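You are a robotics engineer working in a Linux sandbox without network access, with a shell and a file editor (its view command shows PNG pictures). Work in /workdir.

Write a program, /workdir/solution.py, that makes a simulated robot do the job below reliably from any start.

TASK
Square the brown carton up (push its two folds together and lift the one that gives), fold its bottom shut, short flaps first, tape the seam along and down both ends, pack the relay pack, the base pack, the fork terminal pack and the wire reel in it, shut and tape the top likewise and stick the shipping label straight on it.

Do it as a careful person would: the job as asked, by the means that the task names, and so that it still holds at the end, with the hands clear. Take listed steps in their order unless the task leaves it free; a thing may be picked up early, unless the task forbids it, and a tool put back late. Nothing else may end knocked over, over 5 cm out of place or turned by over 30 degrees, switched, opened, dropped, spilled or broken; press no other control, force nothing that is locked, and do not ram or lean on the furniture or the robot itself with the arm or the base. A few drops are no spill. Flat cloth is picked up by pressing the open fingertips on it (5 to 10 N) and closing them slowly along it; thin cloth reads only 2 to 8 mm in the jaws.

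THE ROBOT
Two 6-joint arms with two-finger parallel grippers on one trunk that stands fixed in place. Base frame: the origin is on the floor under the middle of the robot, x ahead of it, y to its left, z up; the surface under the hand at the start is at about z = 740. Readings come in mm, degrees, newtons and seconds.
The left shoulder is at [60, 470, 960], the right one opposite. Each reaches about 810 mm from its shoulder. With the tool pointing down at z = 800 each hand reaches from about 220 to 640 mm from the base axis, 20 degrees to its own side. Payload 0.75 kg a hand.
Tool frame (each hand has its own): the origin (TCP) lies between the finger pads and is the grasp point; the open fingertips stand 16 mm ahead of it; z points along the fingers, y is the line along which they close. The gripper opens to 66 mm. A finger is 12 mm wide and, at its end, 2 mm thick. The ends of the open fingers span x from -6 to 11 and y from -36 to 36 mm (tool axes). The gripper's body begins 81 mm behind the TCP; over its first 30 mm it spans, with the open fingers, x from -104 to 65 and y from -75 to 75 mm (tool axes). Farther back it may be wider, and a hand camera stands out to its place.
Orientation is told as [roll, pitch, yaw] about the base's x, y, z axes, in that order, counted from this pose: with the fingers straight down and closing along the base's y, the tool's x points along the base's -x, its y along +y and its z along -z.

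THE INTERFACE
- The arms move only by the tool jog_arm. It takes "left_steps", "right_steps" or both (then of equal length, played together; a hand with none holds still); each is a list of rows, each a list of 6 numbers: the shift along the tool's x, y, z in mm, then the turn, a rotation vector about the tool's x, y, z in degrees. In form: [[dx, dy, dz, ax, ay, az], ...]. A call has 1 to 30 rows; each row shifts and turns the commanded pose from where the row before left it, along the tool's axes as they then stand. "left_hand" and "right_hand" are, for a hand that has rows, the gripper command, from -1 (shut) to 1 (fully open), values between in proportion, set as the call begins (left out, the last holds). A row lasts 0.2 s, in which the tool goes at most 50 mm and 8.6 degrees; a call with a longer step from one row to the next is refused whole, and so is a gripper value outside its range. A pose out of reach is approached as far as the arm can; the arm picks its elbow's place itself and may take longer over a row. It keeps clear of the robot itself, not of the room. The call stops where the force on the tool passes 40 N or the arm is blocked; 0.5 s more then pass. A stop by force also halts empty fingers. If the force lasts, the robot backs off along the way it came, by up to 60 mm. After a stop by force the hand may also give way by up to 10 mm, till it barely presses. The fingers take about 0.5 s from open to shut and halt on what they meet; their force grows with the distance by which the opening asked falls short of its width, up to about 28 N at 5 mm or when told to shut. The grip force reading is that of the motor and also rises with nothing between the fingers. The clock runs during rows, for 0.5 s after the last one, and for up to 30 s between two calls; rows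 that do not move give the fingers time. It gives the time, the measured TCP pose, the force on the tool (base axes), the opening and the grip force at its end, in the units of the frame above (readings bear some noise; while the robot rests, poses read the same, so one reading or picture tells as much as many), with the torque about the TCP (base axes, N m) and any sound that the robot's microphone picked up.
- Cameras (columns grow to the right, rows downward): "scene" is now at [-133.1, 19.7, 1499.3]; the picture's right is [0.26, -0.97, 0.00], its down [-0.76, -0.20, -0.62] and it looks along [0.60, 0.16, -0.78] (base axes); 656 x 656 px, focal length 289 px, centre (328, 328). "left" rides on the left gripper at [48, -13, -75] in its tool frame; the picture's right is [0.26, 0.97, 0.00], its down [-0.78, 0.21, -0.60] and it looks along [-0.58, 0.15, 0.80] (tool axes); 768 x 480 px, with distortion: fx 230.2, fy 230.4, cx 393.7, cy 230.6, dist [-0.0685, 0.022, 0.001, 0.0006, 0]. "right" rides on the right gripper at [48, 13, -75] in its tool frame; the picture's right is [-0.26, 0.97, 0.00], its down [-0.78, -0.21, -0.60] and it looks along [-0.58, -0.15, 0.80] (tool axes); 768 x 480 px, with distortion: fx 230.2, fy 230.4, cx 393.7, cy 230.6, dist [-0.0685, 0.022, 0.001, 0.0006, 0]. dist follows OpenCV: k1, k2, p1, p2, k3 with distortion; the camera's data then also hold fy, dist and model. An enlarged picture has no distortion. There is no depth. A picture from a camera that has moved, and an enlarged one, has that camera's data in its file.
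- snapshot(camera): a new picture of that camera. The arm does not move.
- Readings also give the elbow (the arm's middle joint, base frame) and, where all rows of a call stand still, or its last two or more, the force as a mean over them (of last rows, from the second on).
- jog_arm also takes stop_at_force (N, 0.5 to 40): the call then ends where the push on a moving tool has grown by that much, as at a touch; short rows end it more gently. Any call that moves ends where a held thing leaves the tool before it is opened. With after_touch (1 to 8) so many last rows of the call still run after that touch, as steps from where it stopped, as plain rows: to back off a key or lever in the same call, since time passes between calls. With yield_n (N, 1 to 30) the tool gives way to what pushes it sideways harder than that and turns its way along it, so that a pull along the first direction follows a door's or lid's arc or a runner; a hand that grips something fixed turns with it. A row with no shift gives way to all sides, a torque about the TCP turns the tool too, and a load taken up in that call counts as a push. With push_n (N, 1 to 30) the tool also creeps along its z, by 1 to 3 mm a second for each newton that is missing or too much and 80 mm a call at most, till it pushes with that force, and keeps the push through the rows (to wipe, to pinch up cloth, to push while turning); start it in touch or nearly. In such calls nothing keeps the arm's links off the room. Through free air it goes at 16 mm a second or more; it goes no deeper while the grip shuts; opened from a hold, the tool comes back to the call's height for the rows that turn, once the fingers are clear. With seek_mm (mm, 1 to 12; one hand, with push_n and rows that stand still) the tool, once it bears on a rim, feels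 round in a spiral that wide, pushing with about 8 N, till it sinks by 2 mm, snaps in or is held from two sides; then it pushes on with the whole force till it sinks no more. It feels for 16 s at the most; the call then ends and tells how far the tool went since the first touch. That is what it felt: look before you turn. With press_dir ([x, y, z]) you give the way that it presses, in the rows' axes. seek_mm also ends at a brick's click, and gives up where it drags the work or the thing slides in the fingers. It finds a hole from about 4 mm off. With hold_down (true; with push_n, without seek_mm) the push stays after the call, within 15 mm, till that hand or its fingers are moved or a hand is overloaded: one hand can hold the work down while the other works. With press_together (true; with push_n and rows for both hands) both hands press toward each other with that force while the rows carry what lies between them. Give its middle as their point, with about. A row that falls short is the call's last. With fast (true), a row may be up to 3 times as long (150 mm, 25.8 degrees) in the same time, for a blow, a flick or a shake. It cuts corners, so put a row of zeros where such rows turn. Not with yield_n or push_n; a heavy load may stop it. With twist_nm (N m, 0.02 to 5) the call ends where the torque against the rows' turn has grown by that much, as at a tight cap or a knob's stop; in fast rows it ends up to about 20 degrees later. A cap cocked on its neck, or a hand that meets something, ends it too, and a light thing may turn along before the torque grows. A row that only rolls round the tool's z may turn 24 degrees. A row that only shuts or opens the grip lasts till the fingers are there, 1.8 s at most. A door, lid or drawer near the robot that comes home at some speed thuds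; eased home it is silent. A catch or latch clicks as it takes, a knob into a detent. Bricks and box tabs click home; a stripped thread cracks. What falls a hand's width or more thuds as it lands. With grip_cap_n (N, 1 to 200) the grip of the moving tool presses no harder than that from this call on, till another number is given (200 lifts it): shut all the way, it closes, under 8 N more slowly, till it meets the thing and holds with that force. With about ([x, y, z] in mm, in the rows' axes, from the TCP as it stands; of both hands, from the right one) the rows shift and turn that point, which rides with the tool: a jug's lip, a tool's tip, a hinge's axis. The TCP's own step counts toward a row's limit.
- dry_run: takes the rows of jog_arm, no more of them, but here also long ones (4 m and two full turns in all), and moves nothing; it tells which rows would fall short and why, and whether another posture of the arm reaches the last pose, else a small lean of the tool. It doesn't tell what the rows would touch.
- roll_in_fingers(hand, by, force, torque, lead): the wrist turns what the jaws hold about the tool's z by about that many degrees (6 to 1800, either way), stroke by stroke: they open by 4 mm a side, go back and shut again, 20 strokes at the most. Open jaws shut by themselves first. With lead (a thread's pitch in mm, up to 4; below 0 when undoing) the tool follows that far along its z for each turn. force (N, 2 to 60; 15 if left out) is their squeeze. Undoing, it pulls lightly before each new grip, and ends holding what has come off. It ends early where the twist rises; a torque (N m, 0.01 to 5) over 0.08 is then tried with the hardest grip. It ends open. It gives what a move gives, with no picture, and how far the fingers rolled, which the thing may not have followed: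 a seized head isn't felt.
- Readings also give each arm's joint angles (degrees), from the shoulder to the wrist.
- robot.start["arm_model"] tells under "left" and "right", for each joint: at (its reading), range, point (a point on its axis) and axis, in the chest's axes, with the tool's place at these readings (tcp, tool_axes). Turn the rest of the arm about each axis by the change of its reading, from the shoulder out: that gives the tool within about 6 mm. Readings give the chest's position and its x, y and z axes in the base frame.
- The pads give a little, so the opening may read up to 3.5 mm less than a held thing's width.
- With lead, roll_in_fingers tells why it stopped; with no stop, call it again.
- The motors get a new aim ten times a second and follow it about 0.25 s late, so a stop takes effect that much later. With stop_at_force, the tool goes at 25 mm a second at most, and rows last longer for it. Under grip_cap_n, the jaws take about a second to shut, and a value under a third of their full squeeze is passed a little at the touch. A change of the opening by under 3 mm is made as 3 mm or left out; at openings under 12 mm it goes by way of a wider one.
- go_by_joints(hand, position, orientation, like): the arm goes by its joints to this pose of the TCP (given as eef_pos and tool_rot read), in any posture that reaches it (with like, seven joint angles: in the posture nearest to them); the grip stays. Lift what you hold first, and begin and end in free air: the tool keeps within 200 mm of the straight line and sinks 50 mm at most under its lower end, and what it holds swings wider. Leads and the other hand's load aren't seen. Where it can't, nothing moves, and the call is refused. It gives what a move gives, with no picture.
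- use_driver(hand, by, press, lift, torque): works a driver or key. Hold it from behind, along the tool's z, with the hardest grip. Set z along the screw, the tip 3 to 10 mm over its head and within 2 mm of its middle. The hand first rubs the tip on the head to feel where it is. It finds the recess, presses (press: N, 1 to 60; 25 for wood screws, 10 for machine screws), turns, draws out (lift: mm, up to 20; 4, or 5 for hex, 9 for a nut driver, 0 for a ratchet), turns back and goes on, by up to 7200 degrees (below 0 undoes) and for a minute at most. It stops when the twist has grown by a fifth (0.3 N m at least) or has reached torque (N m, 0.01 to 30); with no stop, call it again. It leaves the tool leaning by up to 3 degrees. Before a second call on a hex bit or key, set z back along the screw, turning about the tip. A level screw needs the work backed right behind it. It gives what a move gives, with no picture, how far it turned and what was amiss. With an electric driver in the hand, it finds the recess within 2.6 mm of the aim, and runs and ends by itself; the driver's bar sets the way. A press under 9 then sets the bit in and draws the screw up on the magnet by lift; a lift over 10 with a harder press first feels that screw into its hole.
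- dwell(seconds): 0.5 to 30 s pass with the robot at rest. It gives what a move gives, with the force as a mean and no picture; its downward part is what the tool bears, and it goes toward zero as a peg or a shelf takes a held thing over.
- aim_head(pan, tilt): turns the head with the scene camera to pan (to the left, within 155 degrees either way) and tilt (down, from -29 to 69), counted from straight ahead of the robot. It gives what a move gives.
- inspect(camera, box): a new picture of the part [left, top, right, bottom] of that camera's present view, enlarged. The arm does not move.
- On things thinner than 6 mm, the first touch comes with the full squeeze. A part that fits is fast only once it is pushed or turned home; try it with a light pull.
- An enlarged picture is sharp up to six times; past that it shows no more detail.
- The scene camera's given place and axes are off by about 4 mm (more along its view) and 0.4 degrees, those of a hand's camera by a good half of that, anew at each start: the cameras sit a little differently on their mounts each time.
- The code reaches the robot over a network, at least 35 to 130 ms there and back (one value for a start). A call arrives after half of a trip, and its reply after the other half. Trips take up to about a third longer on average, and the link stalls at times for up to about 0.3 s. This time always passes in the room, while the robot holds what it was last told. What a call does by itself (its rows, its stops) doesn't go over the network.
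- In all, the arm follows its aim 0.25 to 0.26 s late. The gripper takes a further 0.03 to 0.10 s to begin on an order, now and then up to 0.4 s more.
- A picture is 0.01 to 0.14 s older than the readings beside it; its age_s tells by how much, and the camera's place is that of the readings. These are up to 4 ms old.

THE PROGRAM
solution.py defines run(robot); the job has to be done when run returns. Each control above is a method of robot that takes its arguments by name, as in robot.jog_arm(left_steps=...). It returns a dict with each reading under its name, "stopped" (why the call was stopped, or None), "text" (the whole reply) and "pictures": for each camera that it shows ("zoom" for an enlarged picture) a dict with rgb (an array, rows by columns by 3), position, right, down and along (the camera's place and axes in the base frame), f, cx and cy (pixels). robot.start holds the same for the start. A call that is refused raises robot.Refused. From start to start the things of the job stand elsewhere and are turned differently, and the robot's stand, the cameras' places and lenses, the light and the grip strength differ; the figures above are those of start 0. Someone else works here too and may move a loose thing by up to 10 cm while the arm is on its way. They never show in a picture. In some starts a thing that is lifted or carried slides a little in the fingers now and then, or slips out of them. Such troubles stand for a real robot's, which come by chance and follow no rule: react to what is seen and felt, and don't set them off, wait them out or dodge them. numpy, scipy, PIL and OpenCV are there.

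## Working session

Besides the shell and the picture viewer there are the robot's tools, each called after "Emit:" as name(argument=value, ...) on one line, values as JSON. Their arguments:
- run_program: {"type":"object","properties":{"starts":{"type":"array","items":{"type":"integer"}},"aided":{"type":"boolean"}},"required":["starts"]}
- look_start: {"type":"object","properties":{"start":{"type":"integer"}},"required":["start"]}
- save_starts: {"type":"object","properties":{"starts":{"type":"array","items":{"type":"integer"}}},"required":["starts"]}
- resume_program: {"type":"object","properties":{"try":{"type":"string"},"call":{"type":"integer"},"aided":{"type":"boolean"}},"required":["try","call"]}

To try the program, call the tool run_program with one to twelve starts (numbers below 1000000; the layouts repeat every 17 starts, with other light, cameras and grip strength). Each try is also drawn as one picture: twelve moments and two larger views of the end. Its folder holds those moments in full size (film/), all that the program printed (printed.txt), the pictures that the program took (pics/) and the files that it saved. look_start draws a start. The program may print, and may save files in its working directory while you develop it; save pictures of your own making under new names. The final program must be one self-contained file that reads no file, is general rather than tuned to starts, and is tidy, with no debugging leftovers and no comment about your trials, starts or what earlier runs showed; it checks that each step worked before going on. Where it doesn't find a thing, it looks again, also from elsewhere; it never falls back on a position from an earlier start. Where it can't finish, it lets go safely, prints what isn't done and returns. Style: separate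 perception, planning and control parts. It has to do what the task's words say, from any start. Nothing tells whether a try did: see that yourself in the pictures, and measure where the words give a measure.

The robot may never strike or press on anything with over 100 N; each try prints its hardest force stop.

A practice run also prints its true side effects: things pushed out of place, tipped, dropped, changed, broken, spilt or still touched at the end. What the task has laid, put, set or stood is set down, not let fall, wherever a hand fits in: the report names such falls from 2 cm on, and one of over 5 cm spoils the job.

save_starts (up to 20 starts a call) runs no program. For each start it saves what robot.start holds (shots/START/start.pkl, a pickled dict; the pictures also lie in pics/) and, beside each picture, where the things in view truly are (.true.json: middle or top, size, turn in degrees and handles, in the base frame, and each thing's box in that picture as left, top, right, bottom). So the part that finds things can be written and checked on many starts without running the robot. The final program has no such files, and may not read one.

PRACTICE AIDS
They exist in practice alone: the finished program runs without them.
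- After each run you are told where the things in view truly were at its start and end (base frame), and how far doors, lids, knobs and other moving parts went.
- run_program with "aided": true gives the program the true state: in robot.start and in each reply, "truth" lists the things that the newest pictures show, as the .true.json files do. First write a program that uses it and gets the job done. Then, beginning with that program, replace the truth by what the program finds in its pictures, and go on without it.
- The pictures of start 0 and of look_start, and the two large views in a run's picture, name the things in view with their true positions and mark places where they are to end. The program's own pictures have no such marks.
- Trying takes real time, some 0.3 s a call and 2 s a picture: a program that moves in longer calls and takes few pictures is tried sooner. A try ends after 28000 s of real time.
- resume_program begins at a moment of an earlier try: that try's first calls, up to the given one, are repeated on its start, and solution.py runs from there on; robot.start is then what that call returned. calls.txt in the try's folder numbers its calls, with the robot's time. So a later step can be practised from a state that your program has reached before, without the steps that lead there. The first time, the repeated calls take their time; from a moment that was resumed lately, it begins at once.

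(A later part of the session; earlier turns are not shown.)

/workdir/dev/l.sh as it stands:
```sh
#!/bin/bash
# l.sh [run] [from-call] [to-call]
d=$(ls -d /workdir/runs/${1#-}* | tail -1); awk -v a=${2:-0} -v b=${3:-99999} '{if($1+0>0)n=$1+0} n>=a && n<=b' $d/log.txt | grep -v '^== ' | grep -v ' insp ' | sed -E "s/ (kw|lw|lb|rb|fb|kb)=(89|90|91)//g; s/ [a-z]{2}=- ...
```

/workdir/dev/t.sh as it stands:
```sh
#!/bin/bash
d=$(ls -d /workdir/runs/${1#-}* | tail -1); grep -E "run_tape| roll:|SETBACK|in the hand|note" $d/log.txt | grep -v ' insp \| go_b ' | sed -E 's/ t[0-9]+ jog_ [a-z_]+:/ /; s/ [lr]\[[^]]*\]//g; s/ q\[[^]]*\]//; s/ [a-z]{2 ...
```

```bash
cd /workdir
dev/l.sh 101_start116 258 266 | grep -v go_b| cut -c1-150;  dev/l.sh 101_start118 265 271 | grep -v go_b| cut -c1-150; dev/t.sh 101_start118 | grep -E "rol|fit|SET" | sed -E 's/ o50//' | sed -n '3,22p;43,64p'
```

```text
258 t568 jog_ take_gun:2066  r[ 430 -741  192] o22 rol[ 408 -517  -48] q[ 12  72 -71] TRUE[ 398 -517  -65] d1 lean59/21 
259 t575 jog_ seen_hold:2076  r[ 274 -294  331] o22 rol[  98 -269    5] q[39 57 72] TRUE[ 101 -249   -3] d1 lean16/15 fb=53 kb=48
260 t578 jog_ seen_hold:2076  r[ 315 -264  384] o22 rol[  -7 -186   26] q[ 48  53 122] TRUE[   2 -167   18] d2 lean-5/-15 fb=53 kb=48
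   fit tape gun in the hand [10.9  0.7 -5.6  1.6  4.2  1.2] 0.76 0.90
263 t583 jog_ hold_flaps_shut:2088  l[ 270 -100  234] o50 C[ 310 -158  866] y-14 t90 fb=53 kb=48
264 t585 jog_ hold_flaps_shut:2089  l[269 -89 204] o50 C[ 308 -153  866] y-15 t90 fb=76 kb=75 kt=4
   fit carton [326.4 -78.5 -14.6  89.2  90.   75.7  90.   75.7] 0.56 0.98
SETBACK the long flaps are not held down
266 t588 jog_ back_off:1815  r[ 313 -264  397] o22 rol[   5 -174   27] q[ 47  55 124] TRUE[   5 -171   31] d0 lean-5/-16 C[ 308 -152  866] y-15 t90 fb
265 t608 jog_ seen_hold:2076  r[ 319 -270  385] o22 rol[  -8 -189   26] q[ 47  56 120] TRUE[  -3 -173   19] d0 lean-4/-15 fb=53 kb=48 lb=88
   fit tape gun in the hand [10.   0.6 -2.9  2.1  3.1  0.5] 0.58 0.89
268 t612 jog_ hold_flaps_shut:2088  l[ 276 -105  236] o50 C[ 314 -165  866] y-14 t90 fb=53 kb=48 lb=88
269 t615 jog_ hold_flaps_shut:2089  l[276 -94 204] o49 C[ 314 -159  866] y-14 t90 fb=76 kb=75 kt=4
   fit carton [332.7 -83.7 -14.1  89.5  90.   74.4  90.   75.5] 0.61 0.99
SETBACK the long flaps are not held down
271 t618 jog_ back_off:1815  r[ 318 -271  396] o22 rol[  -1 -180   28] q[ 45  58 122] TRUE[  -1 -178   30] d0 lean-4/-18 C[ 314 -159  866] y-14 t90 fb
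SETBACK the long flaps are not held down
 fit tape gun in the hand [5.8 1.1 -1.3 1.1 2.1 0.7] 0.56 0.88
304 2100 o22 rol[-9 -188 70] TRUE[-4 -185 72] d1 lean-1/0 C[309 -138 866] y-17
305 2101 o22 rol[139 3 48] TRUE[141 6 51] d-0 lean-1/1 C[309 -138 866] y-17
306 2121 o22 rol[139 3 -40] TRUE[142 5 -38] d0 lean-0/1 C[309 -138 866] y-17
307 2122 o22 rol[140 2 -41] TRUE[143 4 -39] d-0 lean-0/1 C[309 -138 866] y-17
308 2125 o23 rol[106 3 -41] TRUE[129 4 -43] d6 lean-0/0 C[309 -138 866] y-17
309 2127 o49 o22 rol[131 0 36] TRUE[141 5 33] d2 lean-1/1 C[308 -137 867] y-17 heard: rip, rip
 fit tape gun in the hand [3.9 0.9 0.8 0.7 0.8 0.4] 0.72 0.88
312 2105 o22 rol[109 0 43] TRUE[119 -2 46] d2 lean1/0
313 2121 o22 rol[109 0 43] TRUE[119 -2 46] d2 lean1/0
314 2122 o22 rol[104 2 42] TRUE[113 1 44] d1 lean-0/1
315 2122 o22 rol[103 0 41] TRUE[112 -2 42] d1 lean0/0
316 2125 o49 o22 rol[98 0 5] TRUE[113 -4 14] d4 lean-1/-1 heard: rip
317 2127 o49 o23 rol[57 -3 -3] TRUE[77 -6 13] d7 lean0/-1 heard: rip
319 2125 o23 rol[55 -2 -3] TRUE[77 -5 14] d7 lean-0/-1
320 2127 o24 rol[-114 -7 -10] TRUE[-88 -12 14] d10 lean0/-2 heard: rip, rip, snap
321 2127 o24 rol[-121 -7 -10] TRUE[-94 -12 14] d10 lean1/-2
322 2121 o22 rol[-135 -2 -13] TRUE[-127 -7 -14] d1 lean0/-0
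323 2122 o22 rol[-136 -1 -14] TRUE[-125 -8 -13] d2 lean0/-1
377 2121 o23 rol[-139 2 -12] TRUE[-140 -2 -24] d-4 lean0/-1
378 2122 o23 rol[-138 -1 -15] TRUE[-137 -4 -26] d-3 lean0/-2
379 2125 o23 rol[-118 -1 -11] TRUE[-120 -6 -27] d-5 lean1/-3 heard: rip
380 2127 o23 rol[-134 1 50] TRUE[-141 -2 31] d-6 lean1/-2 heard: rip
384 2115 o22 rol[-16 -177 75] TRUE[-15 -179 72] d0 lean-2/-1 heard: snap
385 2115 o22 rol[-16 -180 75] TRUE[-14 -184 73] d0 lean-0/-0
SETBACK something slipped from the fingers
 fit tape gun in the hand [6.2 1.1 -0.7 0.8 1.6 0.7] 0.58 0.88
589 2100 o22 rol[-8 -186 71] TRUE[-8 -183 73] d0 lean-1/0 C[306 -149 792] y155
590 2101 o22 rol[140 1 48] TRUE[141 3 50] d1 lean-0/0 C[306 -149 792] y155
591 2121 o22 rol[139 1 -42] TRUE[139 3 -39] d0 lean0/0 C[306 -149 792] y155
592 2125 o51 o23 rol[106 4 -40] TRUE[126 7 -42] d6 lean-1/0 C[306 -149 792] y155
593 2127 o49 o22 rol[131 4 36] TRUE[145 20 31] d4 lean-5/1 C[306 -149 792] y155 heard: rip
 fit tape gun in the hand [11. -2.7 2. 1.3 4.3 -5.6] 0.55 0.78
596 2105 o22 rol[109 0 48] TRUE[118 -2 56] d4 lean-1/3 C[306 -149 792] y155
597 2121 o22 rol[109 0 48] TRUE[117 -2 55] d3 lean-1/3 C[306 -149 792] y155
598 2122 o22 rol[105 1 42] TRUE[113 -3 49] d3 lean-1/3 C[306 -149 792] y155
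599 2125 o23 rol[99 -1 1] TRUE[113 -5 14] d6 lean-1/2 C[306 -149 792] y155 heard: rip
600 2127 o23 rol[54 -3 -8] TRUE[76 -9 16] d10 lean-0/1 C[306 -149 792] y155
602 2125 o23 rol[54 -2 -8] TRUE[76 -13 16] d9 lean-0/-0 C[306 -149 792] y155
603 2127 o24 rol[-108 -3 -14] TRUE[-83 -16 15] d11 lean0/-1 C[306 -149 792] y155 heard: snap
604 2127 o24 rol[-121 -1 -14] TRUE[-96 -13 14] d11 lean0/-0 C[306 -149 792] y155
```

```bash
cd /workdir; cat > dev/tp.py <<'E'
"""tape summary per taping: est/true y and z at stroke ends"""
import sys,re,glob
for f in sorted(glob.glob(f'/workdir/runs/{sys.argv[1]}*/log.txt')):
    runs=[];last=None
    for l in open(f):
        if 'hold_flaps_shut' in l and (not runs or runs[-1]): runs.append([])
        m=re.search(r' (roll|run_tape):(\d+).*rol\[([^]]*)\].*TRUE\[([^]]*)\] d(\S+) lean(\S+)',l)
        if m:
            e,t=[list(map(int,x.split())) for x in m.group(3,4)];h=''.join(w[0] for w in re.findall('rip|snap|thud',l))
            if runs[-1] and runs[-1][-1][0]==m[2]: h=runs[-1].pop()[5]+h
            runs[-1].append((m[2],e,t,m[5],m[6],h,m[1]))
    for r in runs:
        if not r: continue
        L=sorted({int(x[0]) for x in r if x[6]=='roll'})[-2:];r=[x for x in r if int(x[0]) in L]
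        print(f.split('/')[-2][-3:],' | '.join(f"{t[0]},{t[2]} y{e[1]}/{t[1]} d{d} {ln.split('/')[1]}° {h}".strip() for _,e,t,d,ln,h,_ in r))
E
python3 dev/tp.py 101
```

```text
102 132,-38 y-1/3 d4 -1° r | 139,39 y2/7 d2 -1° rr | 104,14 y3/3 d2 1° r | 67,15 y0/1 d3 1° r | 66,15 y2/2 d4 1° | -133,-17 y-8/-14 d-2 -1° rrrrr | -119,-18 y-2/-11 d-2 -2° | -139,44 y2/-10 d-2 -2° rr
102 126,-39 y1/13 d4 -0° r | 135,35 y0/16 d2 0° r | 99,16 y3/10 d3 4° r | 64,15 y2/10 d4 4° r | 64,16 y3/11 d5 4° | -133,-13 y-5/1 d1 4° rrrrr | -127,-12 y-1/-1 d-1 3° r | -141,47 y1/-4 d-1 3° r
113 126,-42 y3/6 d6 1° r | 139,31 y1/18 d4 2° r | 103,15 y2/-3 d5 3° r | 67,15 y-1/-4 d6 4° r | 65,15 y0/-3 d6 3° | -106,17 y-3/-6 d8 4° rrrrr | -118,-8 y-2/-10 d2 2° r | -135,55 y1/-7 d3 4° r
114 127,-44 y3/8 d6 -1° r | 140,35 y2/8 d3 -1° r | 102,15 y0/-2 d4 1° r | 67,15 y-2/-1 d6 2° r | 67,15 y-1/-1 d6 2° | -104,16 y-3/-4 d8 1° rrrrr | -122,-12 y-5/-11 d1 1° r | -136,52 y-1/-9 d1 1° r
114 126,-40 y2/8 d6 -0° r | 137,33 y2/13 d3 1° r | 104,15 y1/-1 d4 3° r | 66,16 y-4/-5 d6 3° r | 67,16 y0/-2 d6 3° | -104,16 y0/-3 d8 4° rrrrr | -125,-10 y1/-12 d1 2° r | -135,49 y2/-12 d1 2° r
116 129,-40 y-1/3 d4 -0° r | 134,39 y1/3 d1 0° r | 105,14 y3/1 d3 -1° r | 69,14 y-2/-1 d4 -0° r | 68,13 y1/0 d5 -0° | -104,14 y-3/1 d7 0° rrrrr | -121,-19 y-2/-1 d-3 -0° r | -136,43 y2/3 d-2 0° r
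116 127,-38 y2/6 d5 -1° r | 131,36 y2/10 d1 -0° r | 101,14 y2/2 d3 1° r | 64,15 y-4/-2 d4 1° r | 62,14 y0/-2 d4 1° | -107,15 y0/1 d6 1° rrrrr | -124,-9 y0/1 d1 2° r | -137,53 y3/1 d0 1° r
118 129,-43 y3/4 d6 0° | 141,33 y0/5 d2 1° rr | 113,14 y0/-4 d4 -1° r | 77,13 y-3/-6 d7 -1° r | 77,14 y-2/-5 d7 -1° | -94,14 y-7/-12 d10 -2° rrs | -114,-14 y-2/-10 d1 -2° r | -129,48 y-1/-10 d0 -2° r
118 131,-41 y4/5 d6 -1° | 143,38 y1/4 d2 -0° rr | 107,14 y5/1 d4 -1° r | 71,15 y2/1 d6 -1° r | 71,14 y3/0 d7 -1° | -100,15 y0/-1 d8 -1° rrrrr | -120,-27 y-1/-6 d-5 -3° r | -141,31 y1/-2 d-6 -2° r
118 126,-42 y4/7 d6 0° | 145,31 y4/20 d4 1° r | 113,14 y-1/-5 d6 2° r | 76,16 y-3/-9 d10 1° | 76,16 y-2/-13 d9 -0° | -96,14 y-1/-13 d11 -0° s | -127,-14 y0/-21 d1 -5° | -142,46 y1/-21 d0 -5°
118 125,-45 y0/4 d6 -1° | 138,32 y1/11 d3 0° rr | 116,14 y-5/-5 d6 1° r | 77,16 y-4/-11 d10 -1° | 76,15 y-4/-9 d9 -0° | -94,16 y-4/-12 d12 -1° s | -127,-27 y-3/-16 d-5 -2° | -140,38 y0/-11 d-3 -2°
118 127,-46 y3/7 d7 -0° | 137,29 y-1/9 d3 1° rr | 124,5 y-8/-7 d5 0° r | 125,-2 y-17/-10 d7 0° r | 127,-2 y-11/-8 d7 0° | -37,16 y0/5 d14 3° rrrr | -30,16 y-7/-11 d11 -0° r | -82,17 y-5/-18 d-3 -0°
118 125,-43 y4/7 d6 -0° | 140,32 y3/18 d3 1° rr | 107,16 y-1/-6 d4 1° r | 70,14 y-3/-8 d6 1° r | 70,14 y-3/-8 d6 1° | -101,16 y-3/-9 d9 1° rrrrr | -126,-6 y1/2 d3 3° r | -139,47 y-1/11 d4 6°
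118 127,-44 y1/2 d6 -1° | 135,29 y-1/11 d1 0° r | 111,14 y-3/-3 d5 2° r | 75,15 y-5/1 d8 3° r | 73,14 y-6/-1 d7 3° | -96,16 y-1/2 d10 2° rrrrr | -129,-21 y-2/20 d-1 8° | -138,31 y-2/29 d-1 8°
118 126,-44 y4/6 d6 -1° | 144,33 y3/15 d3 0° rr | 108,15 y0/-3 d5 2° r | 73,15 y-4/-6 d8 1° r | 73,16 y-2/-5 d8 1° | -97,16 y-3/-7 d11 0° rs | -125,-7 y-1/-11 d2 -0° r | -134,48 y-3/1 d4 3° r
120 129,-48 y1/2 d5 -0° r | 140,29 y2/9 d2 0° r | 120,8 y-1/-3 d3 1° r | 85,15 y-1/1 d7 2° r | 83,14 y0/1 d7 2° | -90,15 y-2/1 d7 1° rrrrr | -126,-14 y-6/8 d1 -5° | -157,49 y-3/13 d1 -8° r
120 128,-40 y3/3 d4 -1° r | 138,33 y1/8 d2 0° r | 104,15 y2/-4 d3 1° r | 68,16 y-1/-3 d4 1° r | 67,16 y1/-3 d6 1° | -105,15 y-1/-2 d7 1° rrrrr | -125,-13 y-1/-7 d-0 -0° r | -132,52 y0/-6 d0 -0° r
```

```bash
cd /workdir; wc -l src/*.py; ls runs | tail -20
```

```text
   225 src/10_geometry.py
   117 src/20_models.py
   208 src/30_perception.py
   204 src/35_finding.py
   136 src/40_planning.py
   131 src/42_room.py
   188 src/44_carton.py
    58 src/46_tape.py
    69 src/47_packing.py
    85 src/48_places.py
   290 src/50_control.py
    55 src/55_eyes.py
   448 src/60_job.py
    12 src/90_run.py
  2226 total
095_start105
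095_start106
095_start110
095_start113
095_start114
095_start116
095_start118
096_start104
097_start104
098_start104
099_start104
100_start104
101_start102
101_start110
101_start113
101_start114
101_start116
101_start118
101_start120
101_start123
```

```bash
cd /workdir; cat src/60_job.py
```

```text
# ----------------------------------------------------------------------------------------------
# The job
# ----------------------------------------------------------------------------------------------

class Job:
    """Each step looks, returns True if its work is seen to be done, and otherwise makes one attempt at it."""

    def __init__(self, link):
        self.robot = Robot(link)
        self.eyes = Eyes(self.robot)
        self.bench = self.label = self.gun = self.hold = self.sleeve = self.carton = None
        self.items = {}
        self.attempt = 0
        self.is_far_end_taped = False

    def steps(self):
        return [("looking over the table", self.look_over_table, 3),
                ("making room for the carton", self.make_room, 16),
                ("drawing the carton to the middle", self.draw_carton_in, 7),
                ("squaring the carton up", self.square_up, 6),
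                ("standing the carton up", self.stand_carton_up, 4),
                *self.sealing_steps("bottom"),
                ("turning the carton over", self.turn_over, 4),
                ("spreading the top flaps", self.spread_flaps, 5),
                *((f"packing the {name}", functools.partial(self.pack, name), 8) for name in PACKING),
                *self.sealing_steps("top"),
                ("sticking the label on", self.stick_label, 4),
                ("pressing the label down", self.press_label, 3)]

    def sealing_steps(self, end):
        return [(f"placing the carton to shut its {end}", self.place_for_sealing, 5),
                (f"folding the short {end} flaps", self.fold_short_flaps, 5),
                (f"folding the long {end} flaps", self.fold_long_flaps, 4),
                (f"taping the {end}", self.tape, 6)]

    def persist(self, step, attempts):
        reason = Setback("it did not come out right")
        for attempt in range(attempts):
            self.attempt = attempt
            try:
                if step():
                    return
            except Setback as setback:
                reason = setback
                self.back_off()
        raise reason

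    def back_off(self):
        self.robot.let_go(TABLE + 280)

    def is_placed(self, pose, goal):
        return is_near(pose, goal, 10 + 3 * self.attempt, 4 + 2 * self.attempt)

    @property
    def fixed(self):
        return fixtures(self.bench, self.label, self.gun)

    @property
    def obstacles(self):
        return self.fixed + list(self.items.values())

    def look_over_table(self):
        robot, eyes = self.robot, self.eyes
        robot.lift(SIDE, TABLE + 260)
        robot.park()
        robot.start_cameras()
        self.calibrate_on(eyes.sleeve().pose)
        self.sleeve, self.gun, self.label = eyes.sleeve(), eyes.lying_gun(), eyes.fed_label()
        self.bench = find_bench(eyes.overview(), place(self.sleeve.pose, FLAT_CARTON))
        self.items = {name: eyes.item(name, self.gun) for name in ITEMS}
        return True

    def calibrate_on(self, flat):
        robot = self.robot
        region = place(flat, block((-190, 190), (-330, 180), (0,)))
        scene, sightings = robot.look("scene", region), []
        for hand, arm in robot.arms.items():
            for joints in viewing_postures(hand, robot.mounts[hand], region.mean(0), 7):
                robot.swing(hand, route_between(hand, arm.goal, joints, TABLE + 160))
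                robot.wait(0.5)
                sightings.append((hand, arm.joints, robot.look(hand, region)))
            robot.park(hand)
        fit, mounts, offsets = calibrate(scene, (*flat[:2, 3], yaw_of(flat)), sightings, robot.mounts)
        require(fit, "flat carton", 0.55, 0.88)
        robot.adopt_calibration(mounts, offsets, sightings)

    def find_item(self, name):
        """Looks for an item and tells whether it is where it was thought to be."""
        before = self.items[name]
        self.items[name] = now = self.eyes.item(name, self.gun, self.carton, before.pose)
        turn = 0 if ITEMS[name].is_round else wrap(yaw_of(now.pose) - yaw_of(before.pose), 180)
        return length(now.pose[:3, 3] - before.pose[:3, 3]) < 3 and abs(turn) < 5

    def take_item(self, name, hand, grasp, onward, above, waiting=TABLE + 85):
        robot = self.robot
        way = way_in(grasp)
        robot.approach({hand: way + onward}, above)
        robot.move({hand: [raised(way[0], waiting)]}, FAST, {hand: 66})
        robot.settle(hand)
        if not self.find_item(name):
            raise Setback(f"the {name} was moved")
        robot.move({hand: way}, SLOW)
        robot.take(hand, name, self.items[name].size[1], squeeze=9)

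    def make_room(self):
        robot = self.robot
        flat = Thing(self.sleeve.pose @ shift(y=-75), (254, 372, 12))
        for name in sorted(self.items, key=lambda name: -self.items[name].pose[1, 3]):
            others = [thing for other, thing in self.items.items() if other != name]
            if not plan_setting_aside(self.items[name], self.bench, others, self.fixed + [flat]):
                continue
            self.find_item(name)
            plan = plan_setting_aside(self.items[name], self.bench, others, self.fixed + [flat])
            if plan:
                hand, grasp, path = plan
                robot.park(other_hand(hand))
                self.take_item(name, hand, grasp, path, TABLE + 120)
                robot.move({hand: path[:-2]})
                robot.move({hand: path[-2:]}, SLOW)
                robot.grip({hand: 66})
                robot.move({hand: [path[-1] @ shift(z=-35), raised(path[-1] @ shift(z=-45), TABLE + 130)]})
                self.items[name] = Thing(on_table(*path[-1][:2, 3], 0), self.items[name].size)
                self.find_item(name)
                return False
        robot.park()
        return all([self.find_item(name) for name in self.items])

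    def draw_carton_in(self):
        robot = self.robot
        self.sleeve = self.eyes.sleeve(self.sleeve)
        goal = squaring_place(self.bench, self.obstacles)
        if is_near(self.sleeve.pose, goal, 8 + 2 * self.attempt, 2 + self.attempt):
            return True
        paths = dragging_paths(dragging_way(self.sleeve.pose, goal, self.obstacles))
        robot.approach(paths, TABLE + 120)
        robot.move(part_of(paths, 0, 1), grip=dict.fromkeys(paths, 66))
        robot.move(paths, SLOW)
        robot.lift(paths, TABLE + 150)
        self.sleeve = self.sleeve._replace(pose=goal)
        return False

    def square_up(self):
        self.sleeve = sleeve = self.eyes.sleeve(self.sleeve)
        if sleeve.rise > 74:
            return True
        self.lift_fold(sleeve)
        self.sleeve = sleeve = self.eyes.sleeve(Sleeve(sleeve.pose, 35))
        if sleeve.rise < 20:
            raise Setback("the fold did not stay up")
        self.bend_past_square(sleeve)
        return False

    def lift_fold(self, sleeve):
        robot = self.robot
        closing, ajar = closing_in_paths(sleeve), Sleeve(sleeve.pose, max(AJAR, sleeve.rise))
        lifting = lifting_paths(*ajar)
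        robot.approach({hand: closing[hand] + lifting[hand] for hand in SIDE}, TABLE + 190)
        robot.move(part_of(closing, 0, 1), grip=dict.fromkeys(SIDE, 50))
        robot.settle(*SIDE)
        robot.move(closing, CREEP)
        for push in (17, 23, 29):
            robot.move(by_hand([pushing_folds(*ajar, push)]), CREEP)
            if has_given(self.eyes.close_up(ajar.pose, sleeve_shape(ajar.rise), 50), ajar):
                break
        else:
            robot.move({hand: path[:1:-1] for hand, path in closing.items()}, CREEP)
            raise Setback("neither fold gives")
        robot.move(lifting, 6)
        robot.wait(12)
        robot.move(by_hand([{"left": pushing_folds(sleeve.pose, 90, 0)["left"],
                             "right": shift(*sleeve.pose[:3, 1] * -130) @ robot.arms["right"].aim}]), 10)

    def bend_past_square(self, sleeve):
        """Card springs back, so the walls are held well past upright until their creases have set."""
        robot = self.robot
        rising = [astride_fold(*sleeve) @ shift(z=-45), astride_fold(*sleeve), *raising_path(*sleeve, 96)]
        bending = raising_path(sleeve.pose, 96, WALL_OVERBEND)
        robot.lift(["right"], TABLE + 170)
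        robot.approach({"right": rising + bending}, TABLE + 170)
        robot.move({"right": rising[:1]}, grip={"right": 26})
        robot.move({"right": rising}, SLOW)
        robot.move({"left": [shift(0, out, up) @ robot.arms["left"].aim for out, up in ((20, 15), (25, 70), (140, 190))]})
        robot.move({"right": bending}, 10)
        robot.wait(CREASE_SECONDS)
        robot.move({"right": [*(astride_fold(sleeve.pose, rise, 149) for rise in steps(WALL_OVERBEND, 80, 10)),
                              astride_fold(sleeve.pose, 60, 240)]}, 10)
        self.sleeve = Sleeve(sleeve.pose, 85)

    def see_carton(self):
        self.carton = self.eyes.carton(self.carton)
        return self.carton

    def carry_between_hands(self, paths, goal):
        robot = self.robot
        coming, carrying, going = paths
        robot.approach({hand: coming[hand] + carrying[hand] for hand in SIDE}, TABLE + 200)
        robot.move(coming, grip=dict.fromkeys(SIDE, 66))
        robot.settle(*SIDE)
        robot.move(carrying, 12)
        self.carton = goal
        robot.move(going, 12)

    def carry_by_flaps(self, goal, hold_seconds=0.5):
        robot = self.robot
        paths = carrying_paths(self.carton, goal)
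        above = self.carton.rim[2, 3] + 100
        robot.lift(SIDE, above)
        robot.approach(paths, above)
        robot.move(part_of(paths, 0, 1), grip=dict.fromkeys(SIDE, 55))
        robot.move(part_of(paths, 1, 2), 12)
        robot.grip(dict.fromkeys(SIDE, 0), 15)
        if not all(1 < arm.opening < 9 for arm in robot.arms.values()):
            raise Setback("a long flap is not between the fingers")
        robot.move(part_of(paths, 2, -1), 10)
        self.carton = self.carton._replace(pose=goal.pose)
        robot.wait(hold_seconds)
        robot.grip(dict.fromkeys(SIDE, 55))
        robot.move(part_of(paths, -1))
        robot.lift(SIDE, above)
        robot.park()

    def stand_carton_up(self):
        if self.carton is None:
            self.sleeve = self.eyes.sleeve(self.sleeve)
            goal = Carton(standing_place(self.bench, self.obstacles), False, OPEN)
            self.carry_between_hands(standing_up_paths(self.sleeve, goal), goal)
        return bool(self.see_carton())

    def place_for_sealing(self):
        carton = self.see_carton()
        goal = carton._replace(pose=sealing_place(carton, self.bench, self.obstacles, self.label))
        if self.is_placed(carton.pose, goal.pose):
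            return True
        self.carry_by_flaps(goal)
        return False

    def fold_short_flaps(self):
        robot, carton = self.robot, self.see_carton()
        if min(carton.short_flaps) > 84 - 4 * self.attempt:
            return True
        paths = short_flap_paths(carton.rim)
        above = carton.rim[2, 3] + 100
        robot.approach(paths, above)
        robot.move(part_of(paths, 0, 2), grip=dict.fromkeys(SIDE, 60))
        robot.move(part_of(paths, 2), SLOW)
        robot.grip(dict.fromkeys(SIDE, 21), 12)
        robot.wait(CREASE_SECONDS)
        near, far = (CREASE_SHARE * short_flap_bend(carton.rim, arm.pose, arm.opening) for arm in robot.arms.values())
        self.carton = carton.with_short_flaps(far, near)
        robot.grip(dict.fromkeys(SIDE, 60))
        robot.lift(SIDE, above)
        robot.park()
        return False

    def fold_long_flaps(self):
        robot, carton = self.robot, self.see_carton()
        if min(carton.long_flaps) > 32:
            return True
        paths = long_flap_paths(carton)
        above = carton.rim[2, 3] + 85
        robot.approach(paths, above)
        robot.move(part_of(paths, 0, 2), grip=dict.fromkeys(SIDE, 66))
        robot.move(part_of(paths, 2), SLOW)
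        robot.wait(CREASE_SECONDS)
        self.carton = carton.with_long_flaps(90 * CREASE_SHARE, 90 * CREASE_SHARE)
        robot.lift(SIDE, above)
        robot.park()
        return False

    def tape(self):
        carton = self.see_carton()
        if self.is_far_end_taped and not tape_gaps(self.eyes.view_of(carton), carton):
            self.gun, self.is_far_end_taped = self.eyes.lying_gun(self.gun), False
            return True
        self.take_gun()
        self.adopt_hold(self.seen_hold(place(gun_beside(carton), ROLLER)))
        self.hold_flaps_shut()
        self.run_tape()
        self.robot.put_back("right")
        self.robot.lift(["right"], TABLE + 150)
        self.robot.park("right")
        return False

    def take_gun(self):
        robot, arm = self.robot, self.robot.arms["right"]
        self.gun = gun = self.eyes.lying_gun(self.gun)
        grasp = gun @ GUN_TAKEN
        robot.swing("right", route_between("right", arm.goal, postures("right", shift(z=110) @ grasp)[0], TABLE + 120))
        robot.move({"right": [shift(z=60) @ grasp]}, grip={"right": 55})
        robot.settle("right")
        self.gun = self.eyes.lying_gun(gun)
        if not is_near(gun, self.gun, 8, 6):
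            raise Setback("the tape gun was moved")
        robot.move({"right": [grasp]}, SLOW)
        robot.take("right", "tape gun", 21, 14, 5)
        arm.taken_at = nearest_posture("right", gun @ shift(-GUN_CREEP) @ GUN_TAKEN, arm.goal)
        self.adopt_hold(GUN_HANGING)
        robot.move({"right": [shift(z=110) @ grasp]}, SLOW)
        robot.grip({"right": 0})
        robot.move({"right": [shift(z=190) @ grasp]})

    def adopt_hold(self, hold):
        arm = self.robot.arms["right"]
        self.hold = hold
        arm.load, arm.contact = (GUN_WEIGHT, place(inverse(hold), 20 * X)), place(inverse(hold), ROLLER)

    def seen_hold(self, roller):
        """The gun turns in the fingers under its weight and when pressed, so it is held up to the camera."""
        robot, arm = self.robot, self.robot.arms["right"]
        robot.sweep("right", postures("right", showing_gun(roller, robot.mounts["scene"]) @ self.hold)[0])
        rough = arm.pose @ inverse(self.hold)
        return inverse(fit_held_gun(self.eyes.close_up(rough, GUN_WITH_TAPE, 45), rough)) @ arm.pose

    def correct_roller_sideways(self, roller):
        with contextlib.suppress(Setback):
            stray = place(self.seen_hold(roller) @ inverse(self.hold), ROLLER)[2]
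            self.adopt_hold(shift(z=stray) @ self.hold)

    def hold_flaps_shut(self):
        robot, holding = self.robot, holding_path(self.carton.rim)
        robot.approach({"left": holding}, self.carton.rim[2, 3] + 70)
        robot.move({"left": holding[:2]}, grip={"left": 50})
        robot.move({"left": holding[2:]}, SLOW)
        self.carton = self.eyes.carton(self.carton._replace(flaps=SHUT))
        if min(self.carton.long_flaps) < 80:
            raise Setback("the long flaps are not held down")

    def run_tape(self):
        """Tape is heard to rip off the roll as it is laid, and to snap where the strip ends."""
        robot, rim = self.robot, self.carton.rim
        above = rim[2, 3] + 70
        beside = shift(z=above - TABLE - 200) @ gun_beside(self.carton) @ self.hold
        strokes = tape_strokes(rim, self.hold)
        robot.move({"right": [beside]}, FAST)
        robot.sweep("right", postures("right", strokes["far end"].coming[0])[0])
        heard = self.roll(strokes["far end"]).split("snap")[-1]
        self.correct_roller_sideways(place(rim, (HALF_LENGTH + 10, 0, 50)))
        strokes = tape_strokes(rim, self.hold)
        robot.sweep("right", postures("right", strokes["first stretch"].coming[0])[1])
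        heard_on_top = self.roll(strokes["first stretch"])
        if "rip" not in heard_on_top:
            raise Setback("no tape was laid on the seam")
        self.is_far_end_taped |= "rip" in heard and "snap" not in heard_on_top
        robot.move({"left": steadying_path(rim)}, 12)
        self.roll(strokes["second stretch"])
        self.roll(strokes["near end"])
        robot.lift(["left"], above)
        robot.park("left")
        robot.sweep("right", postures("right", beside)[0])

    def roll(self, stroke):
        """The right hand follows as the gun gives in its fingers, and the left one takes up the push on a wall."""
        robot, (left, right) = self.robot, self.robot.arms.values()
        if stroke.coming:
            robot.move({"right": stroke.coming}, 12)
            robot.settle("right", tolerance=3)
        (start, push), (end, _) = stroke.rolling
        resting, bracing = (Press(left.aim, left.force - share * push * (1, 1, 0)) for share in (0, 1))
        heard = robot.move({"right": [Press(start, push)], "left": [bracing]}, 6)
        given = shift(*np.clip((right.free_aim() - right.aim)[:3, 3], -15, 15))
        return heard + robot.move({"right": [Press(given @ start, push), Press(given @ end, push), *stroke.going],
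                                   "left": [bracing, bracing, resting]}, 6)

    def turn_over(self):
        if not self.carton.is_upright:
            goal = Carton(packing_place(self.bench, self.fixed, self.items), True, OPEN)
            self.carry_between_hands(turning_over_paths(self.see_carton(), goal), goal)
            self.robot.lift(SIDE, TABLE + 210)
        return bool(self.see_carton())

    def spread_flaps(self):
        carton = self.see_carton()
        goal = carton._replace(pose=packing_place(self.bench, self.fixed, self.items))
        if self.is_placed(carton.pose, goal.pose):
            goal = carton
            if max(carton.long_flaps) < -30:
                return True
        self.carry_by_flaps(goal.with_long_flaps(FLAP_SPREAD, FLAP_SPREAD), CREASE_SECONDS)
        self.carton = goal.with_long_flaps(FLAP_SPREAD * CREASE_SHARE, FLAP_SPREAD * CREASE_SHARE)
        return False

    def is_packed(self, name):
        carton, berth = self.see_carton(), PACKING[name]
        try:
            self.find_item(name)
        except Setback:
            if shows_in_carton(self.eyes.view_of(carton), ITEMS[name], carton):
                return True
            raise
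        pose = self.items[name].pose
        return carton.holds(pose) and abs(carton.local(pose)[0] - berth.position[0]) < berth.slack + self.attempt ** 3 / 8

    def pack(self, name):
        if self.is_packed(name):
            del self.items[name]
            return True
        robot, carton, thing = self.robot, self.carton, self.items[name]
        grasp, path = plan_packing(name, thing, carton, [other for other in self.obstacles if other is not thing])
        above = TABLE + OVER_FLAPS
        self.take_item(name, "left", grasp, path, above, above if carton.holds(thing.pose) else TABLE + 85)
        robot.move({"left": path[:-3]})
        robot.settle("left", tolerance=2)
        robot.move({"left": path[-3:]}, SLOW)
        if not is_near(robot.arms["left"].pose, path[-1].pose, 26, 15):
            raise Setback(f"the {name} does not go down into the carton")
        robot.grip({"left": min(66, thing.size[1] + 8)})
        self.items[name] = Thing(carton.pose @ shift(*PACKING[name].position) @ rz(90), thing.size)
        over = lowering_path(name, thing, carton)[0]
        robot.move({"left": [path[-1].pose @ shift(z=-45)]}, SLOW)
        robot.move({"left": [over, shift(y=200) @ over]}, FAST)
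        return False

    def stick_label(self):
        robot = self.robot
        self.label = self.eyes.fed_label(self.label)
        peeling, laying = peeling_path(self.label), laying_path(self.see_carton())
        robot.approach({"left": peeling + laying}, TABLE + 150)
        robot.move({"left": peeling[:2]}, grip={"left": 40})
        robot.settle("left")
        robot.move({"left": peeling[2:3]}, 6)
        robot.take("left", "label", 0, 10)
        robot.move({"left": peeling[3:]}, 6)
        robot.move({"left": laying[:2]})
        if self.eyes.is_label_fed(self.label):
            robot.grip({"left": 40})
            raise Setback("the label has stayed on its feeder")
        robot.settle("left")
        robot.move({"left": laying[2:-2]}, CREEP)
        robot.grip({"left": 8})
        robot.move({"left": laying[-2:]}, 6)
        robot.lift(["left"], TABLE + 180)
        robot.park()
        return True

    def press_label(self):
        robot, carton = self.robot, self.see_carton()
        path = dabbing_path(fit_stuck_label(self.eyes.view_of(carton), carton))
        robot.approach({"left": path}, TABLE + 170)
        robot.move({"left": path[:1]}, grip={"left": 56})
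        robot.move({"left": path}, 6)
        robot.lift(["left"], TABLE + 180)
        robot.park()
        carton = self.see_carton()
        if not is_near(fit_stuck_label(self.eyes.view_of(carton), carton), carton.rim @ LABEL_PLACE, 45, 8):
            raise Setback("the label does not lie straight")
        return True
```

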